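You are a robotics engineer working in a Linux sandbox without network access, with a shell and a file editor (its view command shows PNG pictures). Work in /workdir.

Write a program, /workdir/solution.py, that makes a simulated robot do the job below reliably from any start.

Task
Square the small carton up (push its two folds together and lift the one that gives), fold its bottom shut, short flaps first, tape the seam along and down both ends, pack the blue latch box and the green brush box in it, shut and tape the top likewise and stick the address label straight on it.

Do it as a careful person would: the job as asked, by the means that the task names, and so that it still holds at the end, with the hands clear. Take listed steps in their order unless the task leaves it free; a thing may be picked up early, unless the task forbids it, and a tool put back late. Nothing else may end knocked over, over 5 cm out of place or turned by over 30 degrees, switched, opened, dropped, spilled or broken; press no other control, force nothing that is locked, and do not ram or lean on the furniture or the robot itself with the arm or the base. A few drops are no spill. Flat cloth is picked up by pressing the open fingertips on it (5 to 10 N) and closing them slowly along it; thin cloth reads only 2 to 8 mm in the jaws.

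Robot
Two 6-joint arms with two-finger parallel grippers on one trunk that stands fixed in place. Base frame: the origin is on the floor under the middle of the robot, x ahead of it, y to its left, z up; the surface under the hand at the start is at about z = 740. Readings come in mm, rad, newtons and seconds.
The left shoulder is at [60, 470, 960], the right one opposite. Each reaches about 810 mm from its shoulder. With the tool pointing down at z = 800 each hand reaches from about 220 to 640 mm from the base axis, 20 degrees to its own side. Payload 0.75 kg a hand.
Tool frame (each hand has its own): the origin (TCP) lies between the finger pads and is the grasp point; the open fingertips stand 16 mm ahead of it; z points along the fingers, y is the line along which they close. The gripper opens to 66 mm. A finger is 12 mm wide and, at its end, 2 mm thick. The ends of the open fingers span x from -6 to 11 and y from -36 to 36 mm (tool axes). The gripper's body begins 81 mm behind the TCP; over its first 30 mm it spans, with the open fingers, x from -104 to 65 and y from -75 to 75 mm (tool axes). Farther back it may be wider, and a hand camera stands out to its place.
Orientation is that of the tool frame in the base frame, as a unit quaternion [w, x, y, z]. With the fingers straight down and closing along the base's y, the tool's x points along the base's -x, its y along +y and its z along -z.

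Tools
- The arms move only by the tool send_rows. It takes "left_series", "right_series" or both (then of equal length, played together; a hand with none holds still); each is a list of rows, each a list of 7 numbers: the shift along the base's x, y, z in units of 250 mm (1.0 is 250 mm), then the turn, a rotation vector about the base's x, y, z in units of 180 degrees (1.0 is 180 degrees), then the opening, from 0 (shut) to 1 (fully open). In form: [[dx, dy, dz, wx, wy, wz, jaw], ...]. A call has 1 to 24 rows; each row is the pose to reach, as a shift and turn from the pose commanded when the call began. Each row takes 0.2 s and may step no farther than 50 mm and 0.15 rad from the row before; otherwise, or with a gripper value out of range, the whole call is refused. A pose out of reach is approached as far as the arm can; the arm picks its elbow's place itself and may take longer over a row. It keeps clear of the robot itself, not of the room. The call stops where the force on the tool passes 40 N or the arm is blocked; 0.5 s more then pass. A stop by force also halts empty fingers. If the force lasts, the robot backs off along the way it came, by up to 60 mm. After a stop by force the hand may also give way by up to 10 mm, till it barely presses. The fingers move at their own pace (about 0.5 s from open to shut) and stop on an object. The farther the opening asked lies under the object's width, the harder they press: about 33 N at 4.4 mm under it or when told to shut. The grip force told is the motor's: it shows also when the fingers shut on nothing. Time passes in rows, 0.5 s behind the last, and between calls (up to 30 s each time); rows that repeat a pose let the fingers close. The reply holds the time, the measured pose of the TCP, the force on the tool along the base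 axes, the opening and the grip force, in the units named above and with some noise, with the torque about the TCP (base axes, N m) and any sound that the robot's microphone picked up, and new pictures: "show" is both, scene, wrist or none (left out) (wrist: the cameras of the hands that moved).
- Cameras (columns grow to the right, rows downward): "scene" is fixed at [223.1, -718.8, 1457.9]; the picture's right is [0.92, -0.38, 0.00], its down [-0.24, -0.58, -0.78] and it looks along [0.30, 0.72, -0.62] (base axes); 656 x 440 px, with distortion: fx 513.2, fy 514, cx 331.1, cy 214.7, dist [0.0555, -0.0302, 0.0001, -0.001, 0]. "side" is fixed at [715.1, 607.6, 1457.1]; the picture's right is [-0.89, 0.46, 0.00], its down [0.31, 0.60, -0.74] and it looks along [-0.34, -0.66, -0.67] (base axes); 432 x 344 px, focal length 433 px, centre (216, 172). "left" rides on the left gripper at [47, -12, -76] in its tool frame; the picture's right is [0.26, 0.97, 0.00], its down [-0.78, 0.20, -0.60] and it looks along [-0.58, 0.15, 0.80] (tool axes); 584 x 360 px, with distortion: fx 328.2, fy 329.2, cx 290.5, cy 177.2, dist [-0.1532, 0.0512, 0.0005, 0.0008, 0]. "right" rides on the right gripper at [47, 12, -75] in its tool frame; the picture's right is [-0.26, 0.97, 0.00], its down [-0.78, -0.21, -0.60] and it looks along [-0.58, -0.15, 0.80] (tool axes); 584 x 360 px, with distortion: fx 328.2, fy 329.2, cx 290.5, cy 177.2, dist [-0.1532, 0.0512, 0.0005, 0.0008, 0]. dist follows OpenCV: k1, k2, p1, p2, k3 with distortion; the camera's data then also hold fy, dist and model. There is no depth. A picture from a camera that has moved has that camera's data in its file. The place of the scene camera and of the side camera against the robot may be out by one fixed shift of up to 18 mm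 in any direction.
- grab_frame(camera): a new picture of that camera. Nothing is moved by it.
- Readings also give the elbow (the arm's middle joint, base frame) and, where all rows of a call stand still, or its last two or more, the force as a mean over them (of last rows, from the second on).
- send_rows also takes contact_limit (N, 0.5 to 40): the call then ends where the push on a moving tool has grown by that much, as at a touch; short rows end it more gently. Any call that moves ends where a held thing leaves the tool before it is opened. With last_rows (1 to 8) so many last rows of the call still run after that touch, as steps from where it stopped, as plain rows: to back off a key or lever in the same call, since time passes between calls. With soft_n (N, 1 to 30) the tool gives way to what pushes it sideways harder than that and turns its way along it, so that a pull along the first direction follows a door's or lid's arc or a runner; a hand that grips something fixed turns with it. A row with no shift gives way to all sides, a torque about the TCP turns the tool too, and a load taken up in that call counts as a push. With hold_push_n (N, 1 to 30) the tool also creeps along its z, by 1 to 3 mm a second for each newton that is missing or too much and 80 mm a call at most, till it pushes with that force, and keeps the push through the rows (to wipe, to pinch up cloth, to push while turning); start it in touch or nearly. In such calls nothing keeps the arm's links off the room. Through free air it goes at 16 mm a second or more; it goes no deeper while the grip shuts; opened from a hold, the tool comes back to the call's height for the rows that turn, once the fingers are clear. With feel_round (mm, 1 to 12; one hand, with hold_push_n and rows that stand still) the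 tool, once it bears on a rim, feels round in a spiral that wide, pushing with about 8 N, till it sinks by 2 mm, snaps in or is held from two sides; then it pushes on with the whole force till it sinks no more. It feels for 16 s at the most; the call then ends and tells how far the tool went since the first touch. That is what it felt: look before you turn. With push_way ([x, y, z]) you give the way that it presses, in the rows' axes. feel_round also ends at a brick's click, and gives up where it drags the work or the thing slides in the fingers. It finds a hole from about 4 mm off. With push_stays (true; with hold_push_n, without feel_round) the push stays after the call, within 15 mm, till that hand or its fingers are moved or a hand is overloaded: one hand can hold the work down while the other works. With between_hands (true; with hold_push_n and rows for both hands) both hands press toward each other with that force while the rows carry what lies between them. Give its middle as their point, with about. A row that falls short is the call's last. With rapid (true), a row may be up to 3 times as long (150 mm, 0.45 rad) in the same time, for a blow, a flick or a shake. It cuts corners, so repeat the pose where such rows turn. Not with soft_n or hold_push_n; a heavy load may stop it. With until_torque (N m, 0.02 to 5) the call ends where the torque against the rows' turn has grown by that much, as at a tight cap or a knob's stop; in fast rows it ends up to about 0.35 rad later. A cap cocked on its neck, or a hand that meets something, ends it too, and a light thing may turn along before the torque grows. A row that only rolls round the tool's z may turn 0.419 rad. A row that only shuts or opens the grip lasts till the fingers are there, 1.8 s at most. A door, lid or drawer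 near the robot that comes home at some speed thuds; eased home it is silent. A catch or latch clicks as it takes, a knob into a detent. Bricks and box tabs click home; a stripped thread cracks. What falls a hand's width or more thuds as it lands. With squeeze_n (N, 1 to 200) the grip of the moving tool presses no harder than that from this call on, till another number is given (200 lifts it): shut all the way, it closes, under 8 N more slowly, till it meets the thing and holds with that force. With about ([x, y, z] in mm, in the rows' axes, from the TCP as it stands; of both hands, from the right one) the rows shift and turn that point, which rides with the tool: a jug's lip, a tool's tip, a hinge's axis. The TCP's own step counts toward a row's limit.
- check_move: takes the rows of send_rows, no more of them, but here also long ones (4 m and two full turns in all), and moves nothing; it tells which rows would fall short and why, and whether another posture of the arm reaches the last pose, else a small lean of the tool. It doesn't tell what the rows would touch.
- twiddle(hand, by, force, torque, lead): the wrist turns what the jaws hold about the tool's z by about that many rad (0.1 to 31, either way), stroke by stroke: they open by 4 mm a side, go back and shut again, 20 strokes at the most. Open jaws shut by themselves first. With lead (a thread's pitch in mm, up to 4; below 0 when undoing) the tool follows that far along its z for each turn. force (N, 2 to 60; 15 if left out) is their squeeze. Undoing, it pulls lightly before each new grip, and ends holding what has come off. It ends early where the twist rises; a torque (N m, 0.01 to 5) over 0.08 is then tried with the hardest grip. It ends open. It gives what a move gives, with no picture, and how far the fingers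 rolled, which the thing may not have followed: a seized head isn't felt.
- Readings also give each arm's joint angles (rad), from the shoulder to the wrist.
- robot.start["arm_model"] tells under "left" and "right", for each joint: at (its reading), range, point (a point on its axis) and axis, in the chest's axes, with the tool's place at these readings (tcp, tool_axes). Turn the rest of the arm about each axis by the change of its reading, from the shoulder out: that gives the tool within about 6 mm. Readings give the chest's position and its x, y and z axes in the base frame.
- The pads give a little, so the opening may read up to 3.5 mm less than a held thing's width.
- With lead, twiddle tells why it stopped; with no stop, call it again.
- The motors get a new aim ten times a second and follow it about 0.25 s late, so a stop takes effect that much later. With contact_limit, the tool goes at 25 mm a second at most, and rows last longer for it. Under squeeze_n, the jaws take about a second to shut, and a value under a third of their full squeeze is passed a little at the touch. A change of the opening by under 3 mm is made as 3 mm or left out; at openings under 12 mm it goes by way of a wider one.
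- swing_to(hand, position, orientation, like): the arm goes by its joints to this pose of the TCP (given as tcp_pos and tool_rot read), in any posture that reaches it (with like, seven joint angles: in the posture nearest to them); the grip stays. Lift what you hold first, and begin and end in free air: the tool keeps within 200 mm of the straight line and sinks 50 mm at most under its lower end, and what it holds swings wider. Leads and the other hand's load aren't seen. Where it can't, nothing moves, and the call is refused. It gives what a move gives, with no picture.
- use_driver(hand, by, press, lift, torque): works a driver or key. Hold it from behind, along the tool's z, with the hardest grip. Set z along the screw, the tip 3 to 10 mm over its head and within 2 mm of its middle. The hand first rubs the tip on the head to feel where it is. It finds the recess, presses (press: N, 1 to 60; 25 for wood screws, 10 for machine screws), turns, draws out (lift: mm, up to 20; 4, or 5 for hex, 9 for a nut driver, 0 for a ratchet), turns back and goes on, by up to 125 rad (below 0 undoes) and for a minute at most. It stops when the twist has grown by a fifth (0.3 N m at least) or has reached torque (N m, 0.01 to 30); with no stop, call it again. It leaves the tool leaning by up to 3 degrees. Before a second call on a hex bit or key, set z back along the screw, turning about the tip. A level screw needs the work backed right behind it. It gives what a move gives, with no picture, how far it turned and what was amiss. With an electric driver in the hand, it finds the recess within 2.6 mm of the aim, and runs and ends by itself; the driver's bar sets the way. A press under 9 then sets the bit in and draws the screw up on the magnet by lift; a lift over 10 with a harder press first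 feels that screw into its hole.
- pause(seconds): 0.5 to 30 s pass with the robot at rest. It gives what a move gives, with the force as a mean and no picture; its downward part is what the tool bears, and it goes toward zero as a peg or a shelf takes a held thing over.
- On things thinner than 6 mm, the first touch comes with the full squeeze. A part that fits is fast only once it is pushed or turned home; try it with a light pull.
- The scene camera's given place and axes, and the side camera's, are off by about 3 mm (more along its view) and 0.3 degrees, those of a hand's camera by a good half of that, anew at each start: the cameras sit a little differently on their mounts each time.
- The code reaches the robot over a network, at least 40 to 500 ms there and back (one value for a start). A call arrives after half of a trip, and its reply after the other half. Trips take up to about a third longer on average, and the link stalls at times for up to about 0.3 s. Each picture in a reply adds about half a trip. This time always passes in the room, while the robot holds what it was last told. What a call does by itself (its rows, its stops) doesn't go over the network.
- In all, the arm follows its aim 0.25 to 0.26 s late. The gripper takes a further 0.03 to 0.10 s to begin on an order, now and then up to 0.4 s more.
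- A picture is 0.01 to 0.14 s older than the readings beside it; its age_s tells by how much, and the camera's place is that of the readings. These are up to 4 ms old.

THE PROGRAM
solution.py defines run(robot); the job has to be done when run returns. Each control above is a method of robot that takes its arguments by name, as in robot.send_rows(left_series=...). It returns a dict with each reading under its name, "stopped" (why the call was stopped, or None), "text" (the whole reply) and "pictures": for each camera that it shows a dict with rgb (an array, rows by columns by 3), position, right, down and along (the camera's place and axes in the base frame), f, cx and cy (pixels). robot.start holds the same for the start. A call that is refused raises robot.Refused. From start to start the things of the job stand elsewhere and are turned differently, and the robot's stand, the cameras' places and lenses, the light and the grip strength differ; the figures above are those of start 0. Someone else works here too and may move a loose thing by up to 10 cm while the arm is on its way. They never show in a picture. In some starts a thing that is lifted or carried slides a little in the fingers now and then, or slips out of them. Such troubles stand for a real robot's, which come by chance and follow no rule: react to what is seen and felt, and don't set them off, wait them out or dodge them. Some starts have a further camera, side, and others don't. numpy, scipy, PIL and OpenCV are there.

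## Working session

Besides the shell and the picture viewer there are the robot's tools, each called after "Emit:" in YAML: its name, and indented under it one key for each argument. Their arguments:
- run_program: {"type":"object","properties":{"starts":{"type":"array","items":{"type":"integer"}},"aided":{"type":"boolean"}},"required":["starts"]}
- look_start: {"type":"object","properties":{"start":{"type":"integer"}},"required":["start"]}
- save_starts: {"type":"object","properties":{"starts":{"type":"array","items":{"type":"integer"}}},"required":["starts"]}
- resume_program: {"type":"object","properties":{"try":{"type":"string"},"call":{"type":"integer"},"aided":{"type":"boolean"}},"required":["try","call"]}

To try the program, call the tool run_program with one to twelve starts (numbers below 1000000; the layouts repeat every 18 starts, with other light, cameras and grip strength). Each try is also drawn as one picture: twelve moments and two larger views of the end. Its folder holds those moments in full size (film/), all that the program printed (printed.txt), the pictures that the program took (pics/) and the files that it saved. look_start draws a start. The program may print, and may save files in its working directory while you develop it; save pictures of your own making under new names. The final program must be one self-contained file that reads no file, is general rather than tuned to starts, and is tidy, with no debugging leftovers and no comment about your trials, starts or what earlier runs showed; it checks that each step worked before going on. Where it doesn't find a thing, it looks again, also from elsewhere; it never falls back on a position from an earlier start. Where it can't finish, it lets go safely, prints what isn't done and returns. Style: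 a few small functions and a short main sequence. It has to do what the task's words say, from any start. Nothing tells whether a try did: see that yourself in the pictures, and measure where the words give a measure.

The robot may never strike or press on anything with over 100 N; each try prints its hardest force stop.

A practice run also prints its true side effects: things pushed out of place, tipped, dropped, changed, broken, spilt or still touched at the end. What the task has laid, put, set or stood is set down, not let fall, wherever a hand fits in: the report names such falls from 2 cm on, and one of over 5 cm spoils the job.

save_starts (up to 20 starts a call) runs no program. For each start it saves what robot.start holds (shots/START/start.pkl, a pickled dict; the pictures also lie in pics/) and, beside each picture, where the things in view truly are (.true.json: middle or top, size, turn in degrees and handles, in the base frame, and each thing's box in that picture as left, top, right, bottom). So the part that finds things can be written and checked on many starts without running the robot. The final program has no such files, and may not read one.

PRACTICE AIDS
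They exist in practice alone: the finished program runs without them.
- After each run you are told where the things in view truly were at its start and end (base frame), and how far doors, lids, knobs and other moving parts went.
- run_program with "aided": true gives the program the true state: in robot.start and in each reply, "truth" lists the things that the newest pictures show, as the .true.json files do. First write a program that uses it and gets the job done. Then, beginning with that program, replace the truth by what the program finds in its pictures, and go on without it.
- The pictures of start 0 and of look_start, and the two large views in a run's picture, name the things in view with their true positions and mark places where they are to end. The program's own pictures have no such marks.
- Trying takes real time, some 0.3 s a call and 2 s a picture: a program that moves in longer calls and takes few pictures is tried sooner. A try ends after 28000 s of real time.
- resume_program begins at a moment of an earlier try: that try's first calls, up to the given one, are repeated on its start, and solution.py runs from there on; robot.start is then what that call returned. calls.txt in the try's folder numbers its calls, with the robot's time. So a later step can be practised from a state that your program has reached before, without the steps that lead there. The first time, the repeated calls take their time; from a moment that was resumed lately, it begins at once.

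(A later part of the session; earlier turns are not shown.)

```bash
cd /workdir && cat src/d_plan.py src/f_run.py
```

```text
# ---------------------------------------------------------------- the hands' poses at the work
# A standing carton points its length to the left hand's end; the left hand also has the side that lies across.

FOLD_FINGER, TOP_FINGER = vec(2.5, -33, TIP), vec(2.5, 33, TIP)
TOP = HINGE[0] + BOARD                                   # the shut flaps' face, from the carton's middle
GRIP = vec(-195, 31, -8), rot(Y, -53) @ frame(-Z, -Y)    # the hand on the hanging tape gun, in the gun's axes
GUN_MASS, GUN_WEIGHT = vec(-115, 48, 0), 4.5
GUN_HULL = np.array([(*(centre + radius * flat(a)[:2]), side) for side in (-29, 29) for a in range(0, 360, 45)
                     for centre, radius in (((-104, 59), 57), ((-5, 5), 22), ((-283, 33), 14))])
RISEN = 15                                               # from this angle on, the lying carton no longer counts as flat
SPLAY = 69                                               # how far the long flaps are bent outward
LEAN = 12                                                # of the hand that packs a box
SEATS = {BLUE: 35, GREEN: -35}                           # across the carton; the short flaps swing past the boxes' ends


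def stop_pose(carton, out=0., up=0.):
    """The left fingertips on the table, against the flat carton's left fold."""
    return tip(carton.at(-LONG / 2 - 2 - out, 0, up - BOARD), tilt(carton.heading, 40, -90))


def fold_pose(carton, angle, out=0., up=0., lean=15):
    """A right finger in the groove of the fold that rises."""
    c, s, _ = flat(angle)
    return tip(carton.at(LONG / 2 + WIDE * c + out, 0, WIDE * s + up), tilt(carton.heading + 180, lean, 90), FOLD_FINGER)


def bend_pose(carton, angle, along, up=0.):
    """The other finger on the wall that has become the top, with the first one lifted out of the groove."""
    return tip(carton.at(along, 0, WIDE * flat(angle)[1] + BOARD + up), tilt(carton.heading + 180, -3, 90), TOP_FINGER)


def pinch_pose(carton, out=0., pitch=0.):
    """The right hand on the upper bottom flap of the lying carton; pitched, it keeps its body off the plinth."""
    c, s, _ = flat(carton.angles[0])
    return carton.at(WIDE * c, 58 + out, WIDE * s + BOARD / 2 + pitch), rot(-carton.along, pitch) @ frame(-carton.across, -Z)


def hang_pose(carton, up=0.):
    """The same grip on the standing carton."""
    return carton.at(0, -(WIDE + BOARD) / 2, 58 + up), frame(-Z, carton.across)


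def carry_pose(carton, up=0.):
    return tip(carton.at(0, -(WIDE + BOARD) / 2, HINGE[0] + 30 + up), frame(-Z, -carton.across))


def splay_pose(carton, hand, bend, up=0.):
    """Pinching a long flap that is bent outward."""
    s = SIDE[hand]
    pose = tip(carton.at(35 * s, s * (WIDE + BOARD) / 2, HINGE[0] + 44 + up), leaning(s * carton.along, 22, carton.across))
    return swung(pose, carton.at(0, s * WIDE / 2, HINGE[0]), rot(s * carton.along, bend))


def hold_pose(carton, up=0., skew=0.):
    """The left hand on its short flap, whose wall may stand askew."""
    pose = tip(carton.at(LONG / 2 + 3, 0, HINGE[1] + 42 + up), leaning(carton.along, 5 + up / 5, -carton.along))
    return swung(pose, carton.at(LONG / 2), rot(Z, skew))


def crease_pose(carton, hand, inside, up, gap=SPAN):
    """Astride an end wall, the inner fingertip so far inside it and over the short flap's hinge."""
    out = SIDE[hand] * carton.along
    return tip(carton.at(SIDE[hand] * (LONG / 2 - inside), 0, HINGE[1] + up), leaning(out, 8, -out), vec(2.5, gap / 2, TIP))


def push_pose(carton, hand, bend, radius=55.):
    """Shut fingertips on the outside of a long flap."""
    s = SIDE[hand]
    point = carton.at(0, s * WIDE / 2, HINGE[0]) + rot(-s * carton.along, bend) @ (radius * Z + 5 * s * carton.across)
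    return tip(point, tilt(carton.heading + 45 + 90 * s, 45, 180))


def roof_pose(carton, up=0.):
    """The left hand astride the seam, holding both long flaps down."""
    return tip(carton.at(10, 0, TOP + up), tilt(carton.heading + 180, 40, 180))


def side_pose(carton, up=0., out=0.):
    """The left hand holding the carton down beside the seam."""
    return tip(carton.at(10, 60 + out, TOP + up), tilt(carton.heading + 120, 42))


def rest_pose(gun, up=0., ahead=0.):
    """The right hand on the handle of the lying tape gun."""
    return gun.at(ahead - 190, -31, up + 2), leaning(-gun.along, 10, gun.across)


def handle_pose(gun, side, rise=0., up=0.):
    """The right hand on the end of the gun's handle, closing either way round, with that end raised about the roller."""
    point = solids_of(gun)[-1, :4].mean(axis=0) + 25 * gun.along + 3 * Z - gun.centre
    return gun.centre + rot(gun.across, -rise) @ point + up * Z, leaning(-gun.along, 10 + 0.4 * rise, side * gun.across)


def dangle_pose(gun, side):
    """The same grip, with the gun hanging straight down."""
    return vec(*handle_pose(gun, side, 50)[0][:2], TABLE + 315), frame(-Z, side * gun.across)


def flex(torque, squeeze):
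    """How far the gun turns in the fingers under a torque about its axle."""
    return 0.16 * torque / max(squeeze, 15)


def prying(pitch, along, down, grip=GRIP):
    """The torque about the axle with which the gun, pushed along and down, pries the fingers apart."""
    axes = rz(-math.radians(pitch))
    return (np.cross(axes @ grip[0], (along, down, 0)) + np.cross(axes @ (GUN_MASS - grip[0]), GUN_WEIGHT * Y))[2]


def tape_pose(carton, along, up, pitch, lead=0., grip=GRIP):
    """The gun's roller in line with the seam and its handle at a pitch, with the hand turned on by a lead.
    As the gun comes down it is turned a little toward the side where the hand backs it."""
    axes = np.column_stack([-carton.along, Z, -carton.across]) @ rz(-math.radians(pitch))
    backing = rot(Y, 2.5 * max(0, flat(pitch)[0]))
    return carton.at(along, 0, TOP + up) + axes @ grip[0], axes @ backing @ rot(Z, lead) @ grip[1]


def wall_margins(b, carton, pitch, grip=GRIP):
    """Of the hand and the gun at the foot of the right-hand wall; stretched right out, the arm cannot bear the gun."""
    p, R = tape_pose(carton, -150, -58, pitch, 0, grip)
    yield ease('right', (p, R)) - 15
    yield b.room('right', (p, R), 22, LOOSE + (GUN.name,))
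    yield b.clearance(p + (GUN_HULL - grip[0]) @ grip[1] @ R.T, LOOSE + (GUN.name,))


def end_of(carton, hand, skew):
    """The carton turned about the middle of the wall at a hand's end, as far as that wall stands askew."""
    end = SIDE[hand] * LONG / 2
    return Thing(carton.at(end) - end * flat(carton.heading + skew), carton.heading + skew)


def clamp_pose(carton, hand, level, roll, lean, out=0., yaw=0.):
    """Open jaws astride one of two opposite upright edges, rolled about the diagonal between them."""
    s, bisector = SIDE[hand], unit(carton.along + carton.across)
    corner = carton.at(LONG / 2 + BOARD, WIDE / 2 + BOARD) - carton.centre
    middle = vec(*carton.centre[:2], level)
    pose = tip(middle + s * (corner + (out - 33) * bisector), leaning(s * bisector, 90 - lean, s * np.cross(Z, bisector)))
    return swung(pose, middle, rot(Z, yaw) @ rot(corner, -roll))


def box_pose(box, lean=LEAN, up=0., cant=0.):
    """The left hand on a box, its body leaned along the box; cant tips both across, about the box's lower edge."""
    pose = tip(box.at(0, 0, 18 - box.half[2]), leaning(box.along, lean, box.across))
    return moved(swung(pose, box.at(0, np.sign(cant) * box.half[1], -box.half[2]), rot(box.along, cant)), up * Z)


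def hover_pose(box, lean):
    """Drawn back from a box so that the camera has all of it in view."""
    p, R = box_pose(box, lean)
    return p + R @ (10, 0, -75), R


def seat(carton, kind):
    """A box in its place in the carton, and the cant that keeps the hand off the wall."""
    box = Thing(carton.at(2, SEATS[kind], kind.level + 7 - carton.centre[2]), carton.heading, made(kind, (0, 0, 0)).half, kind)
    return box, -12 * np.sign(SEATS[kind])


def label_pose(point, heading, pitch):
    """Pinching the label's end, with a finger above it and one below."""
    return tip(point, leaning(-flat(heading), 90 - pitch, Z))


def peel_pose(label, pitch, along, up):
    return label_pose(label.at(along + 17 - label.half[0], 0, up), label.heading, pitch)


def lay_pose(carton, hand, along, up):
    s = SIDE[hand]
    return label_pose(carton.at(s * along, 35 * s, TOP + up), carton.heading + 90 + 90 * s, 22)


def dab_pose(carton, hand, along, up=0.):
    """The other hand's fingertips on the label that a hand lays."""
    s = SIDE[hand]
    return tip(carton.at(s * along, 35 * s, TOP + up), tilt(carton.heading + (-60 if s > 0 else 150), 30))


# ---------------------------------------------------------------- where to work

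def best(options, margins, enough):
    """The first option with margins of at least enough, or else the one whose least margin is largest."""
    choice, top = None, -np.inf
    for option in options:
        least = enough
        for margin in margins(option):
            least = min(least, margin)
            if least <= top:
                break
        else:
            choice, top = option, least
            if top >= enough:
                break
    return choice, top


def around(thing, offsets):
    """A thing at places round its own, the nearest first."""
    return (thing.to(thing.place + d) for d in sorted(offsets, key=lambda d: np.linalg.norm(d * (1, 1, 2))))


def bent(carton, *angles):
    return made(carton.kind, carton.place, angles)


def squaring_poses(carton):
    squared = Thing(carton.centre, carton.heading, angles=[90])
    yield from (('left', stop_pose(carton, out, up), 0) for out, up in ((-15, 0), (15, 0), (20, 90)))
    yield from (('right', fold_pose(carton, angle, 12), SPAN) for angle in (2, 45, 90))
    yield 'right', bend_pose(carton, 135, -40), SPAN
    yield from (('right', pinch_pose(squared, *p), SPAN) for p in ((0, 0), (100, 12)))


def splaying_poses(carton):
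    return ((hand, splay_pose(carton, hand, *p), 0) for hand in HANDS for p in ((0, 52), (SPLAY, 0)))


def closing_poses(carton):
    for hand in HANDS:
        yield from ((hand, crease_pose(carton, hand, *p), SPAN) for p in ((-22, 95), (46, 0), (36, -38)))
        yield from ((hand, push_pose(carton, hand, *p), 0) for p in ((-68, 95), (0, 55), (100, 50)))
    yield from (('left', pose, SPAN) for pose in (roof_pose(carton), roof_pose(carton, 85), side_pose(carton), hold_pose(carton, 60)))
    yield from (('right', tape_pose(carton, *p), 22) for p in ((-150, -55, 120), (-95, 16, 98), (135, 5, 31), (160, -50, 58)))


def turning_poses(carton):
    for hand in HANDS:
        yield from ((hand, clamp_pose(carton, hand, *p), SPAN)
                    for p in ((844, 0, 30, 45), (955, 0, 10), (955, 90, 0), (955, 180, -10), (816, 180, -35, 50, -10)))


def packing_poses(carton):
    for kind in SEATS:
        box, cant = seat(carton, kind)
        yield from (('left', box_pose(box, LEAN, up, cant), SPAN) for up in (0, 185))
    yield from splaying_poses(carton)


def labelling_poses(carton, hand):
    yield from ((hand, lay_pose(carton, hand, *p), 10) for p in ((25, 65), (39, 7), (150, 60)))
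    yield from ((OTHER[hand], dab_pose(carton, hand, along), 0) for along in (-40, 48))


def working_poses(carton, hand):
    return itertools.chain(closing_poses(carton), closing_poses(upright(carton)), turning_poses(carton),
                           splaying_poses(carton), labelling_poses(upright(carton), hand))


def upright(carton):
    return Thing((*carton.centre[:2], ON_BOTTOM), carton.heading, carton.half, UPRIGHT, carton.angles)


def footprint(carton):
    """Points round where a standing carton is worked on and turned."""
    return np.array([vec(*carton.centre[:2], z) + 140 * flat(a) for a in range(0, 360, 10) for z in (760, 810)])


def swept(carton):
    """Points of a lying carton, flat and bent over."""
    places = grid(range(-215, 261, 25), range(-127, 128, 23))
    return np.array([carton.at(a, c, max(0, -0.85 * (a + LONG / 2))) for a, c in places])


LOOSE = (CARTON, BLUE.name, GREEN.name)


def plan_work(b):
    """Where the carton is best shut and taped, and where packed."""
    def margins(carton, poses, inset):
        yield carton.centre[0] - b.front - inset
        yield b.clearance(footprint(carton), LOOSE)
        yield from (b.room(hand, pose, gap, LOOSE + (GUN.name,)) for hand, pose, gap in poses)
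        yield from wall_margins(b, upright(carton), 120)

    hand, _ = plan_label(b, b.found[LABEL.name])
    offsets = grid(range(-90, 91, 10), range(-120, 121, 10), range(-14, 15, 7))
    work, _ = best(around(made(INVERTED, (370, -65, 137), [90]), offsets), lambda c: margins(c, working_poses(c, hand), 80), 10)
    packing, _ = best(around(upright(work), offsets[offsets[:, 2] == 0]), lambda c: margins(c, packing_poses(c), 70), 20)
    return work, packing


def squaring_margins(b, carton):
    yield carton.at(75)[0] - b.front - 60
    yield from (b.room(hand, pose, gap, LOOSE) for hand, pose, gap in squaring_poses(carton))
    yield b.clearance(swept(carton), LOOSE) - 5


def plan_squaring(b, carton):
    """The nearest place at which both hands can square the carton up, and the least margin there."""
    offsets = grid(range(-240, 141, 12), range(-120, 241, 12), range(-35, 36, 7))
    return best(around(carton, offsets), lambda place: squaring_margins(b, place), 16)


def plan_sliding(b, carton, goal):
    """The flat carton's way to a goal: clear of the things, and long enough, for it turns only while it slides."""
    def margins(via):
        way = np.array([carton.place, via.place, goal.place])
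        yield np.linalg.norm(np.diff(way[:, :2], axis=0), axis=1).sum() + 10 - 5 * abs(goal.heading - carton.heading)
        for there in map(carton.to, np.vstack(np.linspace(way[:2], way[1:], 5)[1:])):
            yield min(there.at(75)[0] - b.front - 50, b.clearance(there.centre + outline @ there.axes, [CARTON]))

    outline, middle = carton.local(bounds(carton).points(16)), carton.to((carton.place + goal.place) / 2)
    return carton, best(around(middle, grid(range(-60, 61, 12), range(-60, 61, 12), [0])), margins, 10)[0], goal


def plan_grip(b, box):
    """The box headed to the end toward which the hand leans, and how far it leans."""
    def margins(grip):
        return (b.room('left', pose, SPAN, [box.kind.name]) for pose in (box_pose(*grip), box_pose(*grip, 60), hover_pose(*grip)))

    return best([(box.to(box.place + (0, 0, flip)), lean) for lean in (LEAN, 0, -12, 24, -24, 36, -36, 45) for flip in (0, 180)], margins, 8)[0]


def traffic_of(b):
    """Points, low over the table, that the hands and the carton have yet to pass."""
    poses, points = [*working_poses(b.work, 'left'), *packing_poses(b.packing)], [footprint(b.work), footprint(b.packing)]
    carton = b.found[CARTON]
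    if carton.kind is LYING:
        squaring, _ = plan_squaring(b, carton)
        poses += squaring_poses(squaring)
        points += [swept(squaring), bounds(carton).points(12)]
    points = np.vstack(points + [hull(pose, gap) for _, pose, gap in poses])
    return points[points[:, 2] < 830]


def parking_margins(b, spot, lean, traffic):
    """What is there now counts for more than what may pass later."""
    corners, own = spot.points(5), [CARTON, spot.kind.name]
    yield min(corners[:, 0].min() - b.front, b.edge - corners[:, 1].max()) + 12
    yield 4 * (min(b.clearance(corners + up * Z, own) for up in (0, 35, 70)) - 8)
    yield 8 + spot.distance(traffic) / 2
    opened = bounds(bent(b.packing, 90, -45, 0, -45, 0))
    for pose in (box_pose(spot, *p) for p in ((LEAN, 0), (LEAN, 120), (lean, 0))):
        yield min(4 * (b.room('left', pose, SPAN, own) - 8), opened.distance(hull(pose, SPAN)))


def plan_parking(b, box, lean):
    """The nearest place for a box that is out of the way and from which it can be packed."""
    spots = grid(range(b.front + 25, 640, 15), range(-40, b.edge - 20, 15), range(0, 360, 30)) - box.place
    spots[:, 2] = nearest(spots[:, 2], 0, 360)
    traffic = traffic_of(b)
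    return best(around(box, spots), lambda spot: parking_margins(b, spot, lean, traffic), 20)[0]


def plan_label(b, label):
    """The hand that takes the label, and its pitch."""
    options = [(hand, pitch) for hand in HANDS for pitch in (55, 62, 48)]
    return best(options, lambda o: (b.room(o[0], peel_pose(label, o[1], *p), 46, [LABEL.name, 'feeder']) for p in ((0, 0), (20, 130))), 8)[0]
def attempt(b, name, step):
    """Does a step; after a failure the hands let go, and it is tried anew."""
    for b.tries in range(4):
        try:
            step(b)
            return True
        except (Failed, b.robot.Refused) as trouble:
            print(f'Trying to {name}: {trouble}.')
        for _ in range(3):
            with contextlib.suppress(Failed, b.robot.Refused):
                let_go(b)
                break
    return False


def run(robot):
    b = Body(robot)
    for done, (name, step) in enumerate(JOB):
        if not attempt(b, name, step):
            print('Not done:', '; '.join(name for name, _ in JOB[done:]))
            return
    b.home(*HANDS)
    print('The carton is packed, taped and labelled.')
```

```bash
cd /workdir && cat src/a_motion.py
```

```text
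"""Squares a flat carton up, shuts and tapes its bottom, packs it, shuts and tapes its top and labels it."""
import collections
import contextlib
import copy
import itertools
import math

import cv2
import numpy as np
from scipy.ndimage import map_coordinates
from scipy.optimize import least_squares
from scipy.spatial.transform import Rotation

# Lengths are in mm, forces in N; headings, leans and bends are in degrees, joint angles in rad.
X, Y, Z = np.eye(3)
TABLE = 740.
HANDS = ('left', 'right')
SIDE, OTHER = {'left': 1, 'right': -1}, {'left': 'right', 'right': 'left'}
SHOULDER = {'left': np.array([60., 470., 960.]), 'right': np.array([60., -470., 960.])}
UPPER, CRANK, FORE, HAND, TIP, SPAN = 300., 60., 300., 199.7, 16., 66.
REACH = 603.                             # any farther, and the elbow may snap through
LOW = np.array([-3.05, -1.81, 0.04, -3.05, -1.83, -3.05])
HIGH = np.array([3.05, 1.22, 3.10, 3.05, 2.19, 3.05])
LAG = np.radians([0.16, 0.47, 0.36, 0.13, 0.17, 0.2])         # friction: how far an unloaded joint trails its command
GIVE = np.radians([0.3, 0.26, 0.17, 0.7, 0.5, 3.3]) / 1000    # softness of the joints, per N mm


class Failed(Exception):
    """A step did not work."""


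class Lost(Failed):
    """A thing has slipped out of a hand."""


def check(holds, trouble):
    if not holds:
        raise Failed(trouble)


# ---------------------------------------------------------------- geometry

def vec(*v):
    return np.array(v, float)


def unit(v):
    return np.asarray(v, float) / np.linalg.norm(v)


def flat(heading):
    return vec(math.cos(math.radians(heading)), math.sin(math.radians(heading)), 0)


def bearing(v):
    return math.degrees(math.atan2(v[1], v[0]))


def nearest(heading, wanted, period=180):
    """The equivalent of a heading that lies nearest to the wanted one."""
    return (heading - wanted + period / 2) % period - period / 2 + wanted


def turn(w):
    return cv2.Rodrigues(np.asarray(w, float))[0]


def rot(axis, degrees):
    return turn(unit(axis) * math.radians(degrees))


def rotvec(R):
    return Rotation.from_matrix(R).as_rotvec()


def ry(a):
    return np.array([[math.cos(a), 0, math.sin(a)], [0, 1, 0], [-math.sin(a), 0, math.cos(a)]])


def rz(a):
    return np.array([[math.cos(a), -math.sin(a), 0], [math.sin(a), math.cos(a), 0], [0, 0, 1]])


def frame(z, y):
    """Axes with z along z and y as near to y as can be."""
    z = unit(z)
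    y = unit(y - z * np.dot(y, z))
    return np.column_stack([np.cross(y, z), y, z])


def tilt(heading, lean, roll=0):
    """The tool pointing down, its fingers leaned toward a heading, rolled about itself."""
    return rz(math.radians(heading)) @ ry(math.radians(180 - lean)) @ rz(math.radians(roll))


def tip(point, R, local=TIP * Z):
    """The tool pose that puts the fingertips, or another point of the tool, at a point."""
    return point - R @ local, R


def moved(pose, by):
    return pose[0] + by, pose[1]


def swung(pose, point, R):
    return point + R @ (pose[0] - point), R @ pose[1]


def leaning(toward, lean, y):
    """The tool pointing down with its body leaned toward a direction, closing along y."""
    c, s, _ = flat(lean)
    return frame(-c * Z - s * toward, y)


def blend(a, b, t):
    return a[0] + t * (b[0] - a[0]), turn(t * rotvec(b[1] @ a[1].T)) @ a[1]


def steps(a, b, mm, rad):
    longest = max(np.linalg.norm(b[0] - a[0]) / mm, np.linalg.norm(rotvec(b[1] @ a[1].T)) / rad)
    return max(1, math.ceil(longest - 1e-6))


def grid(*ranges):
    return np.array(list(itertools.product(*ranges)), float)


class Thing:
    """An upright block: its middle, the heading of its length, and half its length, width and height."""

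    def __init__(self, centre, heading, half=(0, 0, 0), kind=None, angles=()):
        self.centre, self.heading, self.half, self.kind, self.angles = vec(*centre), heading, vec(*half), kind, vec(*angles)
        self.along, self.across = flat(heading), flat(heading - 90)
        self.axes = np.array([self.along, self.across, Z])
        self.place = vec(*centre[:2], heading)

    def to(self, place):
        """The same thing at another x, y and heading."""
        return Thing((*place[:2], self.centre[2]), place[2], self.half, self.kind, self.angles)

    def at(self, along, across=0., up=0.):
        return self.centre + vec(along, across, up) @ self.axes

    def local(self, points):
        return (points - self.centre) @ self.axes.T

    def block(self, centre, half):
        return Thing(self.at(*centre), self.heading, half)

    def points(self, n=2):
        return self.centre + grid(*(np.linspace(-h, h, k) for h, k in zip(self.half, (n, n, 2)))) @ self.axes

    def distance(self, points):
        out = np.abs(self.local(points)) - self.half
        return (np.linalg.norm(np.maximum(out, 0), axis=-1) + np.minimum(out.max(axis=-1), 0)).min()


PLINTH = Thing((-130, 0, 730), 0, (300, 700, 100))
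BODY = np.vstack([grid((-25, 25), range(-75, 76, 25), (-81, -111)), grid((-104, -78, -52), (-25, 25), (-81, -125)),
                  grid((40, 65), (-32, 0, 32), (-66, -105)), grid((-32, 32), (-32, 32), (-150, -190, -230))])


def hull(pose, gap):
    """Points on the outside of a hand."""
    fingers = [(x, side * (gap / 2 + 2 + 26 * t), TIP - 97 * t)
               for t in (0, .2, .4, .7) for x in (-6 - 19 * t, 11 + 19 * t) for side in (1, -1)]
    return pose[0] + np.vstack([fingers, BODY]) @ pose[1].T


# ---------------------------------------------------------------- the arms

def forward(hand, q):
    s = -SIDE[hand]
    waist = rz(s * q[0])
    fore = waist @ ry(q[1] + q[2])
    R = fore @ rz(s * q[3]) @ ry(q[4]) @ rz(s * q[5])
    return SHOULDER[hand] + waist @ ry(q[1]) @ vec(CRANK, 0, UPPER) + FORE * fore[:, 2] + HAND * R[:, 2], R


def inverse(hand, pose, near=None, reach=REACH):
    """Joint angles for a pose, nearest to near or else in the usual posture; the wrist stays within a reach of the shoulder."""
    (p, R), s = pose, -SIDE[hand]
    w = p - HAND * R[:, 2] - SHOULDER[hand]
    upper, crank = math.hypot(UPPER, CRANK), math.atan2(CRANK, UPPER)
    d = np.clip(np.linalg.norm(w), 100, reach)
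    bend = math.acos((d * d - upper ** 2 - FORE ** 2) / (2 * upper * FORE))
    lift = math.atan2(math.hypot(w[0], w[1]), w[2]) - math.atan2(FORE * math.sin(bend), upper + FORE * math.cos(bend))
    q = [s * math.atan2(w[1], w[0]), lift - crank, bend + crank]
    M = (rz(s * q[0]) @ ry(q[1] + q[2])).T @ R
    options = [vec(*q, s * math.atan2(k * M[1, 2], k * M[0, 2]), k * math.acos(np.clip(M[2, 2], -1, 1)),
                   s * math.atan2(k * M[2, 1], -k * M[2, 0])) for k in (1, -1)]
    if near is None:
        return options[0]
    return min((o + 2 * math.pi * np.round((near - o) / (2 * math.pi)) for o in options), key=lambda o: np.abs(o - near).sum())


def ease(hand, pose):
    """How far, in about mm, a pose lies from the end of the arm's reach, its joints' limits and a straight wrist."""
    q = inverse(hand, pose)
    reach = np.linalg.norm(pose[0] - HAND * pose[1][:, 2] - SHOULDER[hand])
    return min(REACH - reach, reach - 185, 150 * (q - LOW).min(), 150 * (HIGH - q).min(), 150 * (q[4] - 0.25))


def droop(hand, q):
    """How far the arm's weight turns its joints from where they are told to be."""
    p, R = forward(hand, q)
    return np.radians([0, 0.0027 * math.hypot(*(p - 100 * R[:, 2] - SHOULDER[hand])[:2]), 0.22, 0, 0, 0])


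def give(hand, q, force, local):
    """How far the joints must be told past their angles for a point of the tool to exert a force."""
    if not force.any():
        return np.zeros(6)
    places = [p + R @ local for p, R in (forward(hand, q + d) for d in np.vstack([np.zeros(6), 1e-5 * np.eye(6)]))]
    return GIVE * ((np.array(places[1:]) - places[0]) @ force) / 1e-5


def paced(stops, pace):
    """Joint angles from the first stop through the others, in steps no longer than the pace."""
    return np.vstack([np.linspace(a, b, max(2, math.ceil(np.abs(b - a).max() / pace) + 1))[1:] for a, b in zip(stops, stops[1:])])


def axes_of(picture):
    return np.column_stack([picture[k] for k in ('right', 'down', 'along')])


class Arm:
    """One arm: what it reads (q), how far that is off (offset), where it is to be (aim) and what it was told."""

    def __init__(self, hand, start):
        self.hand, self.offset, self.jaw, self.casts = hand, np.zeros(6), 1., []
        self.drop()
        self.read(start)
        self.settle()
        (p, R), picture = self.reading, start['pictures'][hand]
        self.told = self.told[0], frame(-Z, R[:, 1])
        self.lens, self.askew = (R.T @ (picture['position'] - p), R.T @ axes_of(picture)), np.zeros(6)

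    def read(self, reply):
        w, x, y, z = reply[self.hand + '_tool_rot']
        self.reading = vec(*reply[self.hand + '_tcp_pos']), Rotation.from_quat([x, y, z, w]).as_matrix()
        self.q = inverse(self.hand, self.reading, np.delete(reply[self.hand + '_joint angles'], 2), REACH + 2)
        self.gap, self.squeeze = reply[self.hand + '_finger_gap'], reply[self.hand + '_gripper_force']
        self.torque = 1000 * vec(*reply[self.hand + '_wrist_torque'])

    def drop(self):
        """The hand is empty: it pushes with its fingertips and has no load to bear or to keep clear of things."""
        self.holds, self.origin, self.load = None, None, np.zeros((0, 3))
        self.point, self.weight, self.mass = TIP * Z, 0., np.zeros(3)

    def settle(self):
        """After a stop, the robot counts from where the arm is."""
        self.told = forward(self.hand, self.q - droop(self.hand, self.q))
        self.aim, self.sag, self.push = self.q + self.offset, np.zeros(6), np.zeros(3)

    @property
    def pose(self):
        return forward(self.hand, self.q + self.offset)

    @property
    def goal(self):
        return forward(self.hand, self.aim)

    @property
    def miss(self):
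        return self.pose[0] - self.goal[0]

    def where(self, local=TIP * Z):
        p, R = self.pose
        return p + R @ local

    def commands(self, joints, push):
        """Poses to command for a run of true joint angles, leading each joint by its friction and its load."""
        poses, play, last = [], np.zeros(6), self.aim
        for q, force in zip(joints, np.linspace(self.push, push, len(joints) + 1)[1:]):
            play, last = np.clip(play + (q - last) / math.radians(0.15), -1, 1), q
            rest = q - self.offset + self.sag - droop(self.hand, q)
            rest += give(self.hand, q, force, self.point) + give(self.hand, q, self.weight * Z, self.mass)
            poses.append(forward(self.hand, rest + (LAG + 0.55 * droop(self.hand, q)) * play))
        self.push = push
        return poses + 2 * poses[-1:] + [forward(self.hand, rest)]


class Body:
    """Both arms, moved by true poses among the things on the table."""

    def __init__(self, robot):
        self.robot, self.heard = robot, ''
        self.arm = {h: Arm(h, robot.start) for h in HANDS}
        self.left, self.right = self.arm['left'], self.arm['right']
        self.things, self.found, self.fallen = {'plinth': PLINTH}, {}, {}

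    def take(self, reply):
        self.heard += reply['text'].partition('heard')[2].partition('\n')[0]
        for arm in self.arm.values():
            arm.read(reply)
        return reply['stopped']

    def wait(self, seconds):
        self.take(self.robot.pause(seconds=seconds))

    def grip(self, hand, jaw, **squeeze):
        self.arm[hand].jaw = jaw
        if self.take(self.robot.send_rows(**{hand + '_series': [[0] * 6 + [jaw]] * 4}, **squeeze)):
            self.arm[hand].settle()
        return self.arm[hand].gap

    def take_up(self, hand, name):
        """A thing passes from among the obstacles into a hand."""
        arm = self.arm[hand]
        arm.holds, arm.origin = name, arm.goal
        arm.load = (self.things.pop(name).points(3) - arm.origin[0]) @ arm.origin[1]

    def lose(self, arm):
        """Notes where a thing that has slipped out belongs, and where to look for it."""
        name, thing = arm.holds, self.found[arm.holds]
        self.fallen.setdefault(name, thing)
        self.found[name] = thing.to((*arm.where(arm.point)[:2], thing.heading))
        arm.drop()
        raise Lost(f'the {name} has slipped out of the {arm.hand} hand')

    def release(self, hand, jaw):
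        self.arm[hand].drop()
        self.grip(hand, jaw)

    def send(self, joints, jaws, push):
        """Runs the arms through lists of joint angles, one a row. False if the robot stopped them."""
        arms = [self.arm[h] for h in joints]
        poses = {a: [a.told] + a.commands(joints[a.hand], push[a.hand]) for a in arms}
        rows = {a: [] for a in arms}
        for i in range(1, len(poses[arms[0]])):
            n = max(steps(p[i - 1], p[i], 48, 0.145) for p in poses.values())
            for a in arms:
                rows[a] += [blend(poses[a][i - 1], poses[a][i], k / n) for k in range(1, n + 1)]
        count = len(rows[arms[0]])
        opening = {a: np.interp(range(count), [-1, count - 4], [a.jaw, jaws[a.hand]]) for a in arms}
        for chunk in np.array_split(np.arange(count), math.ceil(count / 24)):
            series = {a.hand + '_series': [[*(rows[a][i][0] - a.told[0]) / 250, *rotvec(rows[a][i][1] @ a.told[1].T) / math.pi,
                                            opening[a][i]] for i in chunk] for a in arms}
            stopped = self.take(self.robot.send_rows(**{k: np.array(v).tolist() for k, v in series.items()}))
            for a in arms:
                a.told, a.jaw = rows[a][chunk[-1]], float(opening[a][chunk[-1]])
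                if stopped:
                    a.settle()
            for a in arms:
                if a.holds and f'({a.hand} hand): the held thing left' in (stopped or ''):
                    self.lose(a)
            if stopped:
                return False
        for a in arms:
            a.aim = joints[a.hand][-1]
        return True

    def play(self, joints, jaws=None, push=None):
        """As send, but no joint goes too fast, and after a stop the arms go on more slowly."""
        jaws = {h: self.arm[h].jaw for h in joints} | (jaws or {})
        push = {h: self.arm[h].push for h in joints} | (push or {})
        path = np.hstack([np.array(q) for q in joints.values()])
        for pace in (0.12, 0.04, 0.02):
            here = np.hstack([self.arm[h].aim for h in joints])
            path = paced([here, *path], pace)
            if self.send(dict(zip(joints, np.hsplit(path, len(joints)))), jaws, push):
                return
            here = np.hstack([self.arm[h].aim for h in joints])
            path = path[np.abs(path - here).sum(axis=1).argmin():]
        raise Failed('an arm is blocked')

    def move(self, ways, speed=30, jaws=None, push=None):
        """Takes each hand straight from pose to pose of its list, both in step; speed is in mm a row."""
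        ways = {h: [self.arm[h].goal] + (w if isinstance(w, list) else [w]) for h, w in ways.items()}
        joints = {h: [self.arm[h].aim] for h in ways}
        for i in range(1, min(map(len, ways.values()))):
            n = max(steps(w[i - 1], w[i], speed, min(0.12, speed / 120)) for w in ways.values())
            for h, w in ways.items():
                for k in range(1, n + 1):
                    joints[h].append(np.clip(inverse(h, blend(w[i - 1], w[i], k / n), joints[h][-1]), LOW, HIGH))
        self.play({h: q[1:] for h, q in joints.items()}, jaws, push)

    def shift(self, by, speed=20, jaws=None, push=None):
        self.move({h: moved(self.arm[h].goal, d) for h, d in by.items()}, speed, jaws, push)

    def clearance(self, points, ignore=()):
        return min(thing.distance(points) for name, thing in self.things.items() if name not in ignore)

    def room(self, hand, pose, gap=SPAN, ignore=()):
        """The least margin, in mm, of a hand at a pose: to its arm's limits, to the table and to the things."""
        points = hull(pose, gap)
        return min(ease(hand, pose), points[16:, 2].min() - TABLE + 10, self.clearance(points, ignore))

    def route(self, hand, pose):
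        """Joint angles from where the arm is to a pose, going over the things as low as is safe."""
        def points(q):
            p, R = forward(hand, q)
            return np.vstack([hull((p, R), SPAN), p + self.arm[hand].load @ R.T])

        def lifted(q, level):
            return inverse(hand, moved(forward(hand, q), max(0, level - points(q)[:, 2].min()) * Z), q, REACH - 15)

        def margin(path):
            return min(min(self.clearance(p), p[:, 2].min() - TABLE) for p in map(points, path))

        ends, paths = [self.arm[hand].aim, np.clip(inverse(hand, pose), LOW, HIGH)], []
        for level in (0, 850, 900, 950, 1000, 1040, 1080):
            stops = [ends[0], lifted(ends[0], level), lifted(ends[1], level), ends[1]]
            paths.append(paced(stops[:1] + stops, 0.06 if len(self.arm[hand].load) else 0.11))
            if margin(paths[-1]) > min(25, margin(ends) - 2):
                return paths[-1]
        return max(paths, key=margin)

    def travel(self, goals, jaws=None):
        """Takes hands through free air to poses, by their joints."""
        for hand in goals:
            self.arm[hand].sag *= 0.5
        for _ in range(3):
            paths = {h: self.route(h, pose) for h, pose in goals.items()}
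            times = np.linspace(0, 1, max(map(len, paths.values())))[1:]
            joints = {h: np.column_stack([np.interp(times, np.linspace(0, 1, len(p)), q) for q in p.T]) for h, p in paths.items()}
            self.play(joints, jaws, {h: np.zeros(3) for h in goals})
            astray = [self.arm[h] for h in goals if np.abs(self.arm[h].q + self.arm[h].offset - self.arm[h].aim).max() > 0.12]
            if not astray:
                return
            for arm in astray:
                arm.settle()
        raise Failed('an arm does not get where it is sent')

    def trim(self, *hands):
        """In free air: brings the hands onto their goals; what a second attempt leaves is learned as sag."""
        for gain in (0, 0.6, 0.6):
            off = [self.arm[h] for h in hands if np.linalg.norm(self.arm[h].miss) > 2]
            if not off:
                return
            aims = {arm.hand: arm.aim[None] for arm in off}
            for arm in off:
                arm.sag = np.clip(arm.sag + gain * (arm.aim - arm.q - arm.offset), -0.03, 0.03)
                arm.aim = arm.q + arm.offset
            self.play(aims)

    def home(self, *hands):
        self.travel({h: tip(vec(310, 370 * SIDE[h], 1000), tilt(-25 * SIDE[h], 10)) for h in hands}, {h: 1 for h in hands})
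```

```bash
cd /workdir && cat src/c_look.py; cat dev/tools.py | head -120; cat dev/mk.py
```

```text
# ---------------------------------------------------------------- finding things

def look_poses(b, hand, target, distance, leans, sides):
    """Free poses from which a hand's camera has the target above and between the fingers."""
    lens, axes = b.arm[hand].lens
    sight = frame(axes @ vec(0, -0.15, 1), axes[:, 1])
    for lean, side, roll in grid(leans, sides, range(0, 360, 30)):
        ray = tilt(bearing(target - SHOULDER[hand]) + side, lean, roll)
        pose = tip(target - distance * ray[:, 2], ray @ sight.T, lens)
        if b.room(hand, pose) > 25 and inverse(hand, pose)[2] < 2.45:
            yield pose


def snap(b, hand):
    return View(b.arm[hand], b.robot.grab_frame(camera=hand)['pictures'][hand])


def side_toward(hand, target, way):
    """How far from the line from its shoulder a hand must look at a target to look along a way."""
    return nearest(bearing(way) - bearing(target - SHOULDER[hand]), 0, 360)


def look(b, hands, target, distance, lean=0, side=0, slack=30):
    """Pictures of a place; a hand that cannot look as steeply as asked looks more aslant."""
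    goals = {}
    for hand, more in itertools.product(hands, (0, 15, 30, 45)):
        if hand not in goals:
            poses = list(look_poses(b, hand, target, distance + more, [lean + more], [side, side - slack, side + slack]))
            if poses:
                goals[hand] = min(poses, key=lambda p: np.abs(inverse(hand, p) - b.arm[hand].aim) @ (3, 3, 3, 1, 1, 0.7))
    if goals:
        b.travel(goals, {h: 1 for h in goals})
    return [snap(b, h) for h in goals]


def note(b, thing):
    """Enters a thing as found, and among the obstacles."""
    b.found[thing.kind.name] = thing
    if thing.kind is LEAFLET:
        b.things.update({f'leaflet {i}': thing.block((0, -11 * i, 22 + 44 * i), (210, 97 - 11 * i, 22)) for i in range(6)})
    elif thing.kind is LABEL:
        b.things.update(label=bounds(thing), feeder=thing.block((26, 0, -38), (60, 61, 38)))
    else:
        b.things[thing.kind.name] = bounds(thing)
    return thing


def apart(b, views, kind):
    """The pictures without the known things whose colours are like those of a kind."""
    views = [copy.copy(view) for view in views]
    for view, name in itertools.product(views, kind.like):
        clear = cv2.dilate(view.draw(solids_of(b.found[name])), np.ones((15, 15))) == 0
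        view.shows = {colour: mask & clear for colour, mask in view.shows.items()}
    return views


def match(views, guess):
    """The thing as the pictures show it near a guess, and whether they bear it out."""
    kind, n = guess.kind, len(guess.angles)
    x = fit(views, kind.colours, lambda x: placed(kind.shape(*x[3:]), *x[:3]),
            np.r_[guess.place, guess.angles], vec(15, 15, 8, 8, 15, 15, 15, 15)[:3 + n])
    thing = made(kind, x[:3], x[3:])
    inside, outline = agreement(views, kind.colours, solids_of(thing))
    filled = inside > 0.85 if kind.name == CARTON else inside > 0.65 and spill(views, kind.colours, solids_of(thing)) < 0.25
    return thing, filled and outline > kind.outline


def clearest(views, finds):
    return max(finds, key=lambda find: (find[1], agreement(views, find[0].kind.colours, solids_of(find[0]))[1]))


def search(views, kind, xs, ys, headings):
    """As match, for a thing that may be anywhere within ranges of x, y and heading."""
    places = (hunt(views, kind.colours, kind.shape(), np.arange(*xs, 12), np.arange(*ys, 12), some)
              for some in np.array_split(np.arange(*headings, 9), 3))
    return clearest(views, [match(views, made(kind, place)) for place in places])


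def recognise(views, guess):
    """As match, but a thing that is not as it was thought to be is sought round that place, in all its states."""
    kind, (thing, seen) = guess.kind, match(views, guess)
    if seen and np.abs(thing.place - guess.place).max() > 10:
        thing, seen = match(views, thing)
    if seen:
        return thing, seen
    near, turns = np.arange(-150, 151, 10), np.arange(-1, 1, 1 / 12) * (45 if kind.name == CARTON else 180 if kind.name == GUN.name else 90)
    ranges = list(map(np.add, guess.place, (near, near, turns)))
    return clearest(views, [match(views, made(kind, hunt(views, kind.colours, kind.shape(*angles), *ranges), angles))
                            for angles in kind.states or [guess.angles]])


def locate(b, hands, guess):
    """Looks for a thing near a guess, from elsewhere too if need be."""
    target = vec(*bounds(note(b, guess)).centre[:2], guess.centre[2])
    for farther, lean, side in ((0, 0, 0), (80, 15, 40), (140, 15, -40)):
        views = look(b, hands, target, guess.kind.distance + farther, lean + 30 * (len(hands) - 1), side)
        thing, seen = recognise(apart(b, views, guess.kind), guess) if views else (guess, False)
        if seen:
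            return note(b, thing)
    raise Failed(f'the {guess.kind.name} is not to be seen as it should be')


def approach(b, hand, thing, hover, jaw=1):
    """Brings a hand to its pose over a thing and makes sure that the thing still lies there; if not, it follows."""
    for within in (6, 9, 12, 15):
        b.travel({hand: hover(thing)}, {hand: jaw})
        b.trim(hand)
        views = apart(b, [snap(b, hand)], thing.kind)
        shown, seen = match(views, thing)
        if seen and np.abs(shown.place - thing.place).max() < within:
            return note(b, shown)
        if not seen and agreement(views, thing.kind.colours, solids_of(thing))[0] > 0.9:
            return thing
        shown, seen = recognise(views, thing)
        b.shift({hand: 60 * Z})
        thing = locate(b, [hand], shown if seen else thing)
    raise Failed(f'the {thing.kind.name} does not stay where it is seen')


def find_gun(b):
    """Finds the fallen gun, however it lies, round where it was last but not far beyond where it belongs."""
    limit = solids_of(b.fallen[GUN.name])[..., 1].min() - 70
    middle, views = np.clip(b.found[GUN.name].centre, (430, limit + 250, TABLE), (560, -50, TABLE)), []
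    for spot in ((-80, -170, 0), (110, -120, 0), (-20, 130, 0)):
        views += look(b, ['right'], middle + spot, 470, 10 * b.tries)
    for reach in (360, 220):
        shown, (x, y, _) = apart(b, views, GUN), middle
        gun, _ = clearest(shown, [search(shown, kind, (x - reach, x + reach), (max(limit, y - reach), y + reach), (-180, 180))
                                  for kind in (GUN, OVERTURNED, ON_ROLL, ON_ROLLER)])
        middle = bounds(note(b, gun)).centre
        views += look(b, ['right'], middle, 330, 15, 90 - reach / 3)
    return locate(b, ['right'], gun)


def calibration_views(b, hand, carton):
    """Pictures of the flat carton from postures as unlike as can be."""
    spots = ((75, 0, 400), (75 - 150 * SIDE[hand], 90, 260), (75 - 150 * SIDE[hand], -90, 280))
    poses = [p for a, c, far in spots for p in look_poses(b, hand, carton.at(a, c), far, (0, 20, 35), (-60, 0, 60))]
    if len(poses) < 20:
        poses += look_poses(b, hand, carton.at(*spots[1][:2]), 420, (40, 50), (-60, 0, 60))
    check(poses, 'the carton lies too far off')
    joints = np.array([inverse(hand, p) for p in poses]) * (2, 2, 2, 1, 1.5, 0.7)
    picks, views = [np.linalg.norm(joints - joints.mean(axis=0), axis=1).argmin()], []
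    while len(picks) < 7:
        picks.append(np.linalg.norm(joints[:, None] - joints[picks], axis=2).min(axis=1).argmax())
    while picks:
        picks.sort(key=lambda i: -np.abs(inverse(hand, poses[i]) - b.arm[hand].aim).max())
        b.travel({hand: poses[picks.pop()]})
        views.append(snap(b, hand))
    b.home(hand)
    return views


def calibrate(b, views, guess):
    """Finds the flat carton together with how far each joint's reading and each camera's mount are off."""
    solids, arms = lying(2), list(b.arm.values())

    def shape(x):
        for arm, (offset, askew) in zip(arms, x[3:].reshape(2, 2, 6)):
            arm.aim, arm.offset, arm.askew = arm.aim + offset - arm.offset, offset, askew
        for view in views:
            view.aim()
        return placed(solids, *x[:3])

    errors = np.r_[np.radians([1, 0.6, 0.6, 2.5, 2.5, 2.5]), [1.2] * 3, np.radians([0.17] * 3)]
    x = fit(views, LYING.colours, shape, np.r_[guess, np.zeros(24)], np.r_[40, 40, 10, errors, errors], (50, 30, 15, 8, 5))
    shown = [agreement([view], LYING.colours, shape(x)) for view in views]
    good = [view.arm.hand for view, (inside, outline) in zip(views, shown) if inside > 0.95 and outline > 250]
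    check(min(map(good.count, HANDS)) >= 5 and len(good) >= 0.85 * sum(outline > 250 for _, outline in shown),
          'the flat carton is not to be seen clearly')
    return made(LYING, x, [2])


def sweep(b):
    """Pictures of the whole table, each time from a little elsewhere."""
    views, lean = [], 10 * (b.tries % 3)
    for hand, spots in (('right', ((480, -560), (420, -220))), ('left', ((450, 200), (300, 230), (380, -20)))):
        for spot in spots:
            views += look(b, [hand], vec(*spot, TABLE), 450, lean)
        b.home(hand)
    return views


def survey(b):
    """Calibrates the arms on the flat carton and finds everything on the table."""
    b.things.update(near=Thing((450, 0, 778), 0, (250, 900, 38)), far=Thing((900, 0, 870), 0, (270, 900, 140)))
    b.home(*HANDS)
    views = sweep(b)
    place = hunt(views, LYING.colours, lying(2), np.arange(220, 640, 15), np.arange(-380, 130, 15), np.arange(-139, -40, 7))
    for hand in HANDS:
        views += calibration_views(b, hand, made(LYING, place, [2]))
    note(b, calibrate(b, views, place))
    b.front, b.edge = table_edges(views)
    note(b, search(views, LEAFLET, (640, 960), (-520, 100), (-114, -65))[0])
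    for kind, *ranges in ((LABEL, (350, 740), (-180, 400), (-60, 61)), (GUN, (420, 880), (-880, -340), (-40, 61)),
                          (BLUE, (200, 720), (-250, 480), (0, 180)), (GREEN, (200, 720), (-250, 480), (0, 180))):
        thing, seen = search(apart(b, views, kind), kind, *ranges)
        note(b, thing if seen else locate(b, ['right' if kind is GUN else 'left'], thing))
    del b.things['near'], b.things['far']
import pickle, base64, time, traceback, zlib
np.set_printoptions(precision=1, suppress=True, linewidth=200)
LOG = open('log.txt', 'w'); DRY = False
def log(*a): print(*a, file=LOG, flush=True)
class Rec:
    def __init__(s, robot):
        s._r = robot; s.start = robot.start; s.Refused = robot.Refused; s.f = open('calls.pkl', 'wb'); s.n = 0; s.truth = {t['name']: t for t in robot.start.get('truth', [])}; s.last = robot.start; s.time = 0; s.body = None
        pickle.dump(('start', {}, s.strip(robot.start), None), s.f)
    def strip(s, r): return {k: (v if k != 'pictures' else {c: {a: b for a, b in p.items() if a != 'rgb'} for c, p in v.items()}) for k, v in r.items()}
    def __getattr__(s, n):
        def f(**k):
            r = getattr(s._r, n)(**k); s.n += 1; s.last = r; s.time = r.get('time_s', s.time); b = s.body
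            who = [(fr.name, fr.lineno) for fr in traceback.extract_stack(limit=9) if 'solution' in fr.filename]
            pickle.dump((n, k, s.strip(r), dict(n=s.n, who=who, cal={h: (a.offset, a.askew) for h, a in b.arm.items()})), s.f); s.f.flush()
            s.truth.update({t['name']: t for t in r.get('truth', [])})
            if r.get('stopped'): log('  #%d STOP' % s.n, r['stopped'][11:90])
            for l in r['text'].split('\n'):
                if 'heard' in l and l.replace('rip', '').strip(', ') != 'heard:': log('  #%d' % s.n, l[:60])
            return r
        return f
def cframe(T):
    A, P = [], []
    for n, d, h in (('left', vec(111.75, 0, 0), 46.7), ('right', vec(-111.75, 0, 0), 46.7), ('back', vec(0, 76.75, 0), 50.7), ('front', vec(0, -76.75, 0), 50.7)):
        w = T.get('small carton %s wall' % n if n != 'front' else 'small carton')
        if w: A.append(d); P.append(w['centre'])
        for e, s in (('bottom', -1), ('top', 1)):
            f = T.get('small carton %s %s flap' % (n, e))
            if f: A.append(d + s * h * Z); P.append(f['pivot'])
    A, P = np.array(A), np.array(P, float)
    R = Rotation.align_vectors(P - P.mean(0), A - A.mean(0))[0].as_matrix()
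    return P.mean(0) - R @ A.mean(0), R
def state(r):
    T = {t['name']: t for t in r.get('truth', [])}
    if not T or DRY: return ''
    f = lambda n: ('%d' % round(T['small carton ' + n]['now'])) if 'small carton ' + n in T else '?'
    w = f('left wall') if f('left wall') != '?' else f('right wall')
    s = 'w%s' % w + ''.join(' %s[%s]' % (e[0], ' '.join(f('%s %s flap' % (k, e)) for k in ('left', 'right', 'front', 'back'))) for e in ('bottom', 'top'))
    try:
        if w != '?' and abs(int(w) - 90) > 20: t = T['small carton']; return s + ' C(%d %d %d) h%d' % (*t['centre'], t['yaw'])
        c, R = cframe(T); return s + ' c(%.0f %.0f %.0f) h%.0f z%s' % (*c, math.degrees(math.atan2(R[1, 0], R[0, 0])) % 180, ('%+d' % round(R[2, 2]) if abs(R[2, 2]) > .9995 else R[2].round(2).tolist()))
    except Exception: return s
def iv(v): return '(' + ' '.join('%d' % round(x) for x in v) + ')'
def caller(depth=3):
    st = [fr for fr in traceback.extract_stack(limit=12)[:-2] if 'solution' in fr.filename and fr.name not in ('shift', 'f', 'g', 'home', 'travel', 'trim', 'move', 'release')]
    return '%s:%d' % (st[-1].name, st[-1].lineno)
def spy():
    def wrap(name):
        old = getattr(Body, name)
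        def g(b, *a, **k):
            r = old(b, *a, **k); hands = [a[0]] if name == 'grip' else list(a[0]) if name in ('move', 'travel') else []
            log('#%d %ds %s %s' % (b.robot.n, b.robot.time, name[0], caller()), *['%s%s e%s F%s g%.0f' % (h[0].upper(), iv(b.arm[h].where()), iv(b.arm[h].miss), iv(b.robot.last.get(h + '_contact_force', (0, 0, 0))), b.arm[h].gap) for h in hands], state(b.robot.last))
            return r
        setattr(Body, name, g)
    for n in ('move', 'travel', 'grip'): wrap(n)
    G = globals(); old_match = G['match']
    def g(views, guess):
        thing, seen = old_match(views, guess); T = B0.robot.truth; k = thing.kind
        t = T.get({'blue box': 'blue latch box', 'green box': 'green brush box', 'label': 'address label', 'stuck label': 'address label', 'tape gun': 'yellow tape gun', 'leaflet': 'carton leaflet'}.get(k.name))
        log('   SEE', k.name, 'guess', iv(guess.place), '->', thing.place, thing.angles if len(thing.angles) else '', seen, '%.2f %d' % agreement(views, k.colours, solids_of(thing)), t and ('true', t['centre'], t['yaw'], t.get('tilt')) or state(B0.robot.last))
        return thing, seen
    if not DRY: G['match'] = g
def pack_thing(t): return dict(centre=t.centre, heading=t.heading, half=t.half, kind=t.kind and [n for n in KINDS if globals()[n] is t.kind][0], angles=t.angles)
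def unpack_thing(d): return Thing(**dict(d, kind=d['kind'] and globals()[d['kind']]))
KINDS = 'OVERTURNED ON_ROLL ON_ROLLER STUCK BLUE GREEN LABEL GUN LEAFLET LYING INVERTED UPRIGHT'.split()
def mark(b, name, step):
    st = dict(n=b.robot.n, step=step, truth=b.robot.truth, arms={h: dict(a.__dict__) for h, a in b.arm.items()}, things={k: pack_thing(t) for k, t in b.things.items()}, found={k: pack_thing(t) for k, t in b.found.items()},
              fallen={k: pack_thing(t) for k, t in b.fallen.items()}, other={k: v for k, v in b.__dict__.items() if k in ('front', 'edge')}, places={k: pack_thing(v) for k, v in b.__dict__.items() if k in ('work', 'packing')})
    pickle.dump(st, open('mark_%s.pkl' % name, 'wb')); log('== mark', name, 'call', b.robot.n, JOB[step][0] if step < len(JOB) else 'end')
def begin(robot):
    global B0
    spy(); rec = Rec(robot)
    if not RESUME: b = B0 = rec.body = Body(rec); return b, 0
    p = robot.start['left_tcp_pos'] + robot.start['right_tcp_pos'] if isinstance(robot.start['left_tcp_pos'], list) else np.r_[robot.start['left_tcp_pos'], robot.start['right_tcp_pos']]
    sts = pickle.loads(zlib.decompress(base64.b64decode(RESUME)))
    st = min(sts, key=lambda s: np.abs(np.r_[s['arms']['left']['reading'][0], s['arms']['right']['reading'][0]] - p).sum())
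    b = B0 = rec.body = Body.__new__(Body); b.robot, b.heard, b.arm = rec, '', {}
    for h in HANDS: b.arm[h] = Arm.__new__(Arm); b.arm[h].__dict__.update(st['arms'][h]); setattr(b, h, b.arm[h])
    b.things, b.found = ({k: unpack_thing(d) for k, d in st[n].items()} for n in ('things', 'found'))
    b.fallen = {k: unpack_thing(d) for k, d in st.get('fallen', {}).items()}; [a.drop() for a in b.arm.values()]
    b.__dict__.update(st['other']); b.__dict__.update({k: unpack_thing(d) for k, d in st['places'].items()}); rec.n = st['n']; rec.truth = {**st['truth'], **rec.truth}
    return b, st['step']
def run(robot):
    b, first = begin(robot)
    try:
        for i in range(first, min(LAST + 1, len(JOB))):
            if i > first: b.wait(.5); mark(b, str(i), i)
            if DRY: robot.tag = str(i)
            for b.tries in range(TRIES):
                try: JOB[i][1](b); break
                except Failed as e:
                    log('FAILED', JOB[i][0], ':', e)
                    if not DRY: b.robot.grab_frame(camera='scene')
                    for _ in range(3):
                        try: let_go(b); break
                        except Failed as e: log('LET GO FAILED', e)
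                    if b.tries == TRIES - 1: return
            if i == 0: log('cal', *[np.degrees(a.offset) for a in b.arm.values()], b.front, b.edge)
            if i == 1: log('plan', b.work.place, b.packing.place)
            if not DRY: b.robot.grab_frame(camera='scene')
        b.wait(.5); mark(b, str(i + 1), i + 1); log('DONE')
    except Exception:
        log(traceback.format_exc())
        if DRY: raise
# usage: mk.py LAST TRIES [run:start:mark ...]      builds the practice program;   mk.py final   builds the real one
import sys, glob, base64, pickle, os, py_compile, zlib
parts = sorted(glob.glob('/workdir/src/[a-e]_*.py'))
if sys.argv[1] == 'final': out = '\n\n'.join(open(f).read() for f in parts + ['/workdir/src/f_run.py'])
else:
    out = '\n\n'.join(open(f).read() for f in parts + ['/workdir/dev/tools.py'] + ([os.environ['X']] if os.environ.get('X') else [])); sts = []
    for a in sys.argv[3:]:
        r, s, m = a.split(':'); d = '/workdir/runs/%03d_start%s' % (int(r), s); sts.append(pickle.load(open(d + '/mark_%s.pkl' % m, 'rb'))); print('resume', d.split('/')[-1], 'call', sts[-1]['n'])
    out += 'LAST, TRIES = %s, %s\nRESUME = %r\n' % (sys.argv[1], sys.argv[2], base64.b64encode(zlib.compress(pickle.dumps(sts))).decode() if sts else None)
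open('/workdir/solution.py', 'w').write(out); py_compile.compile('/workdir/solution.py', doraise=True)
```

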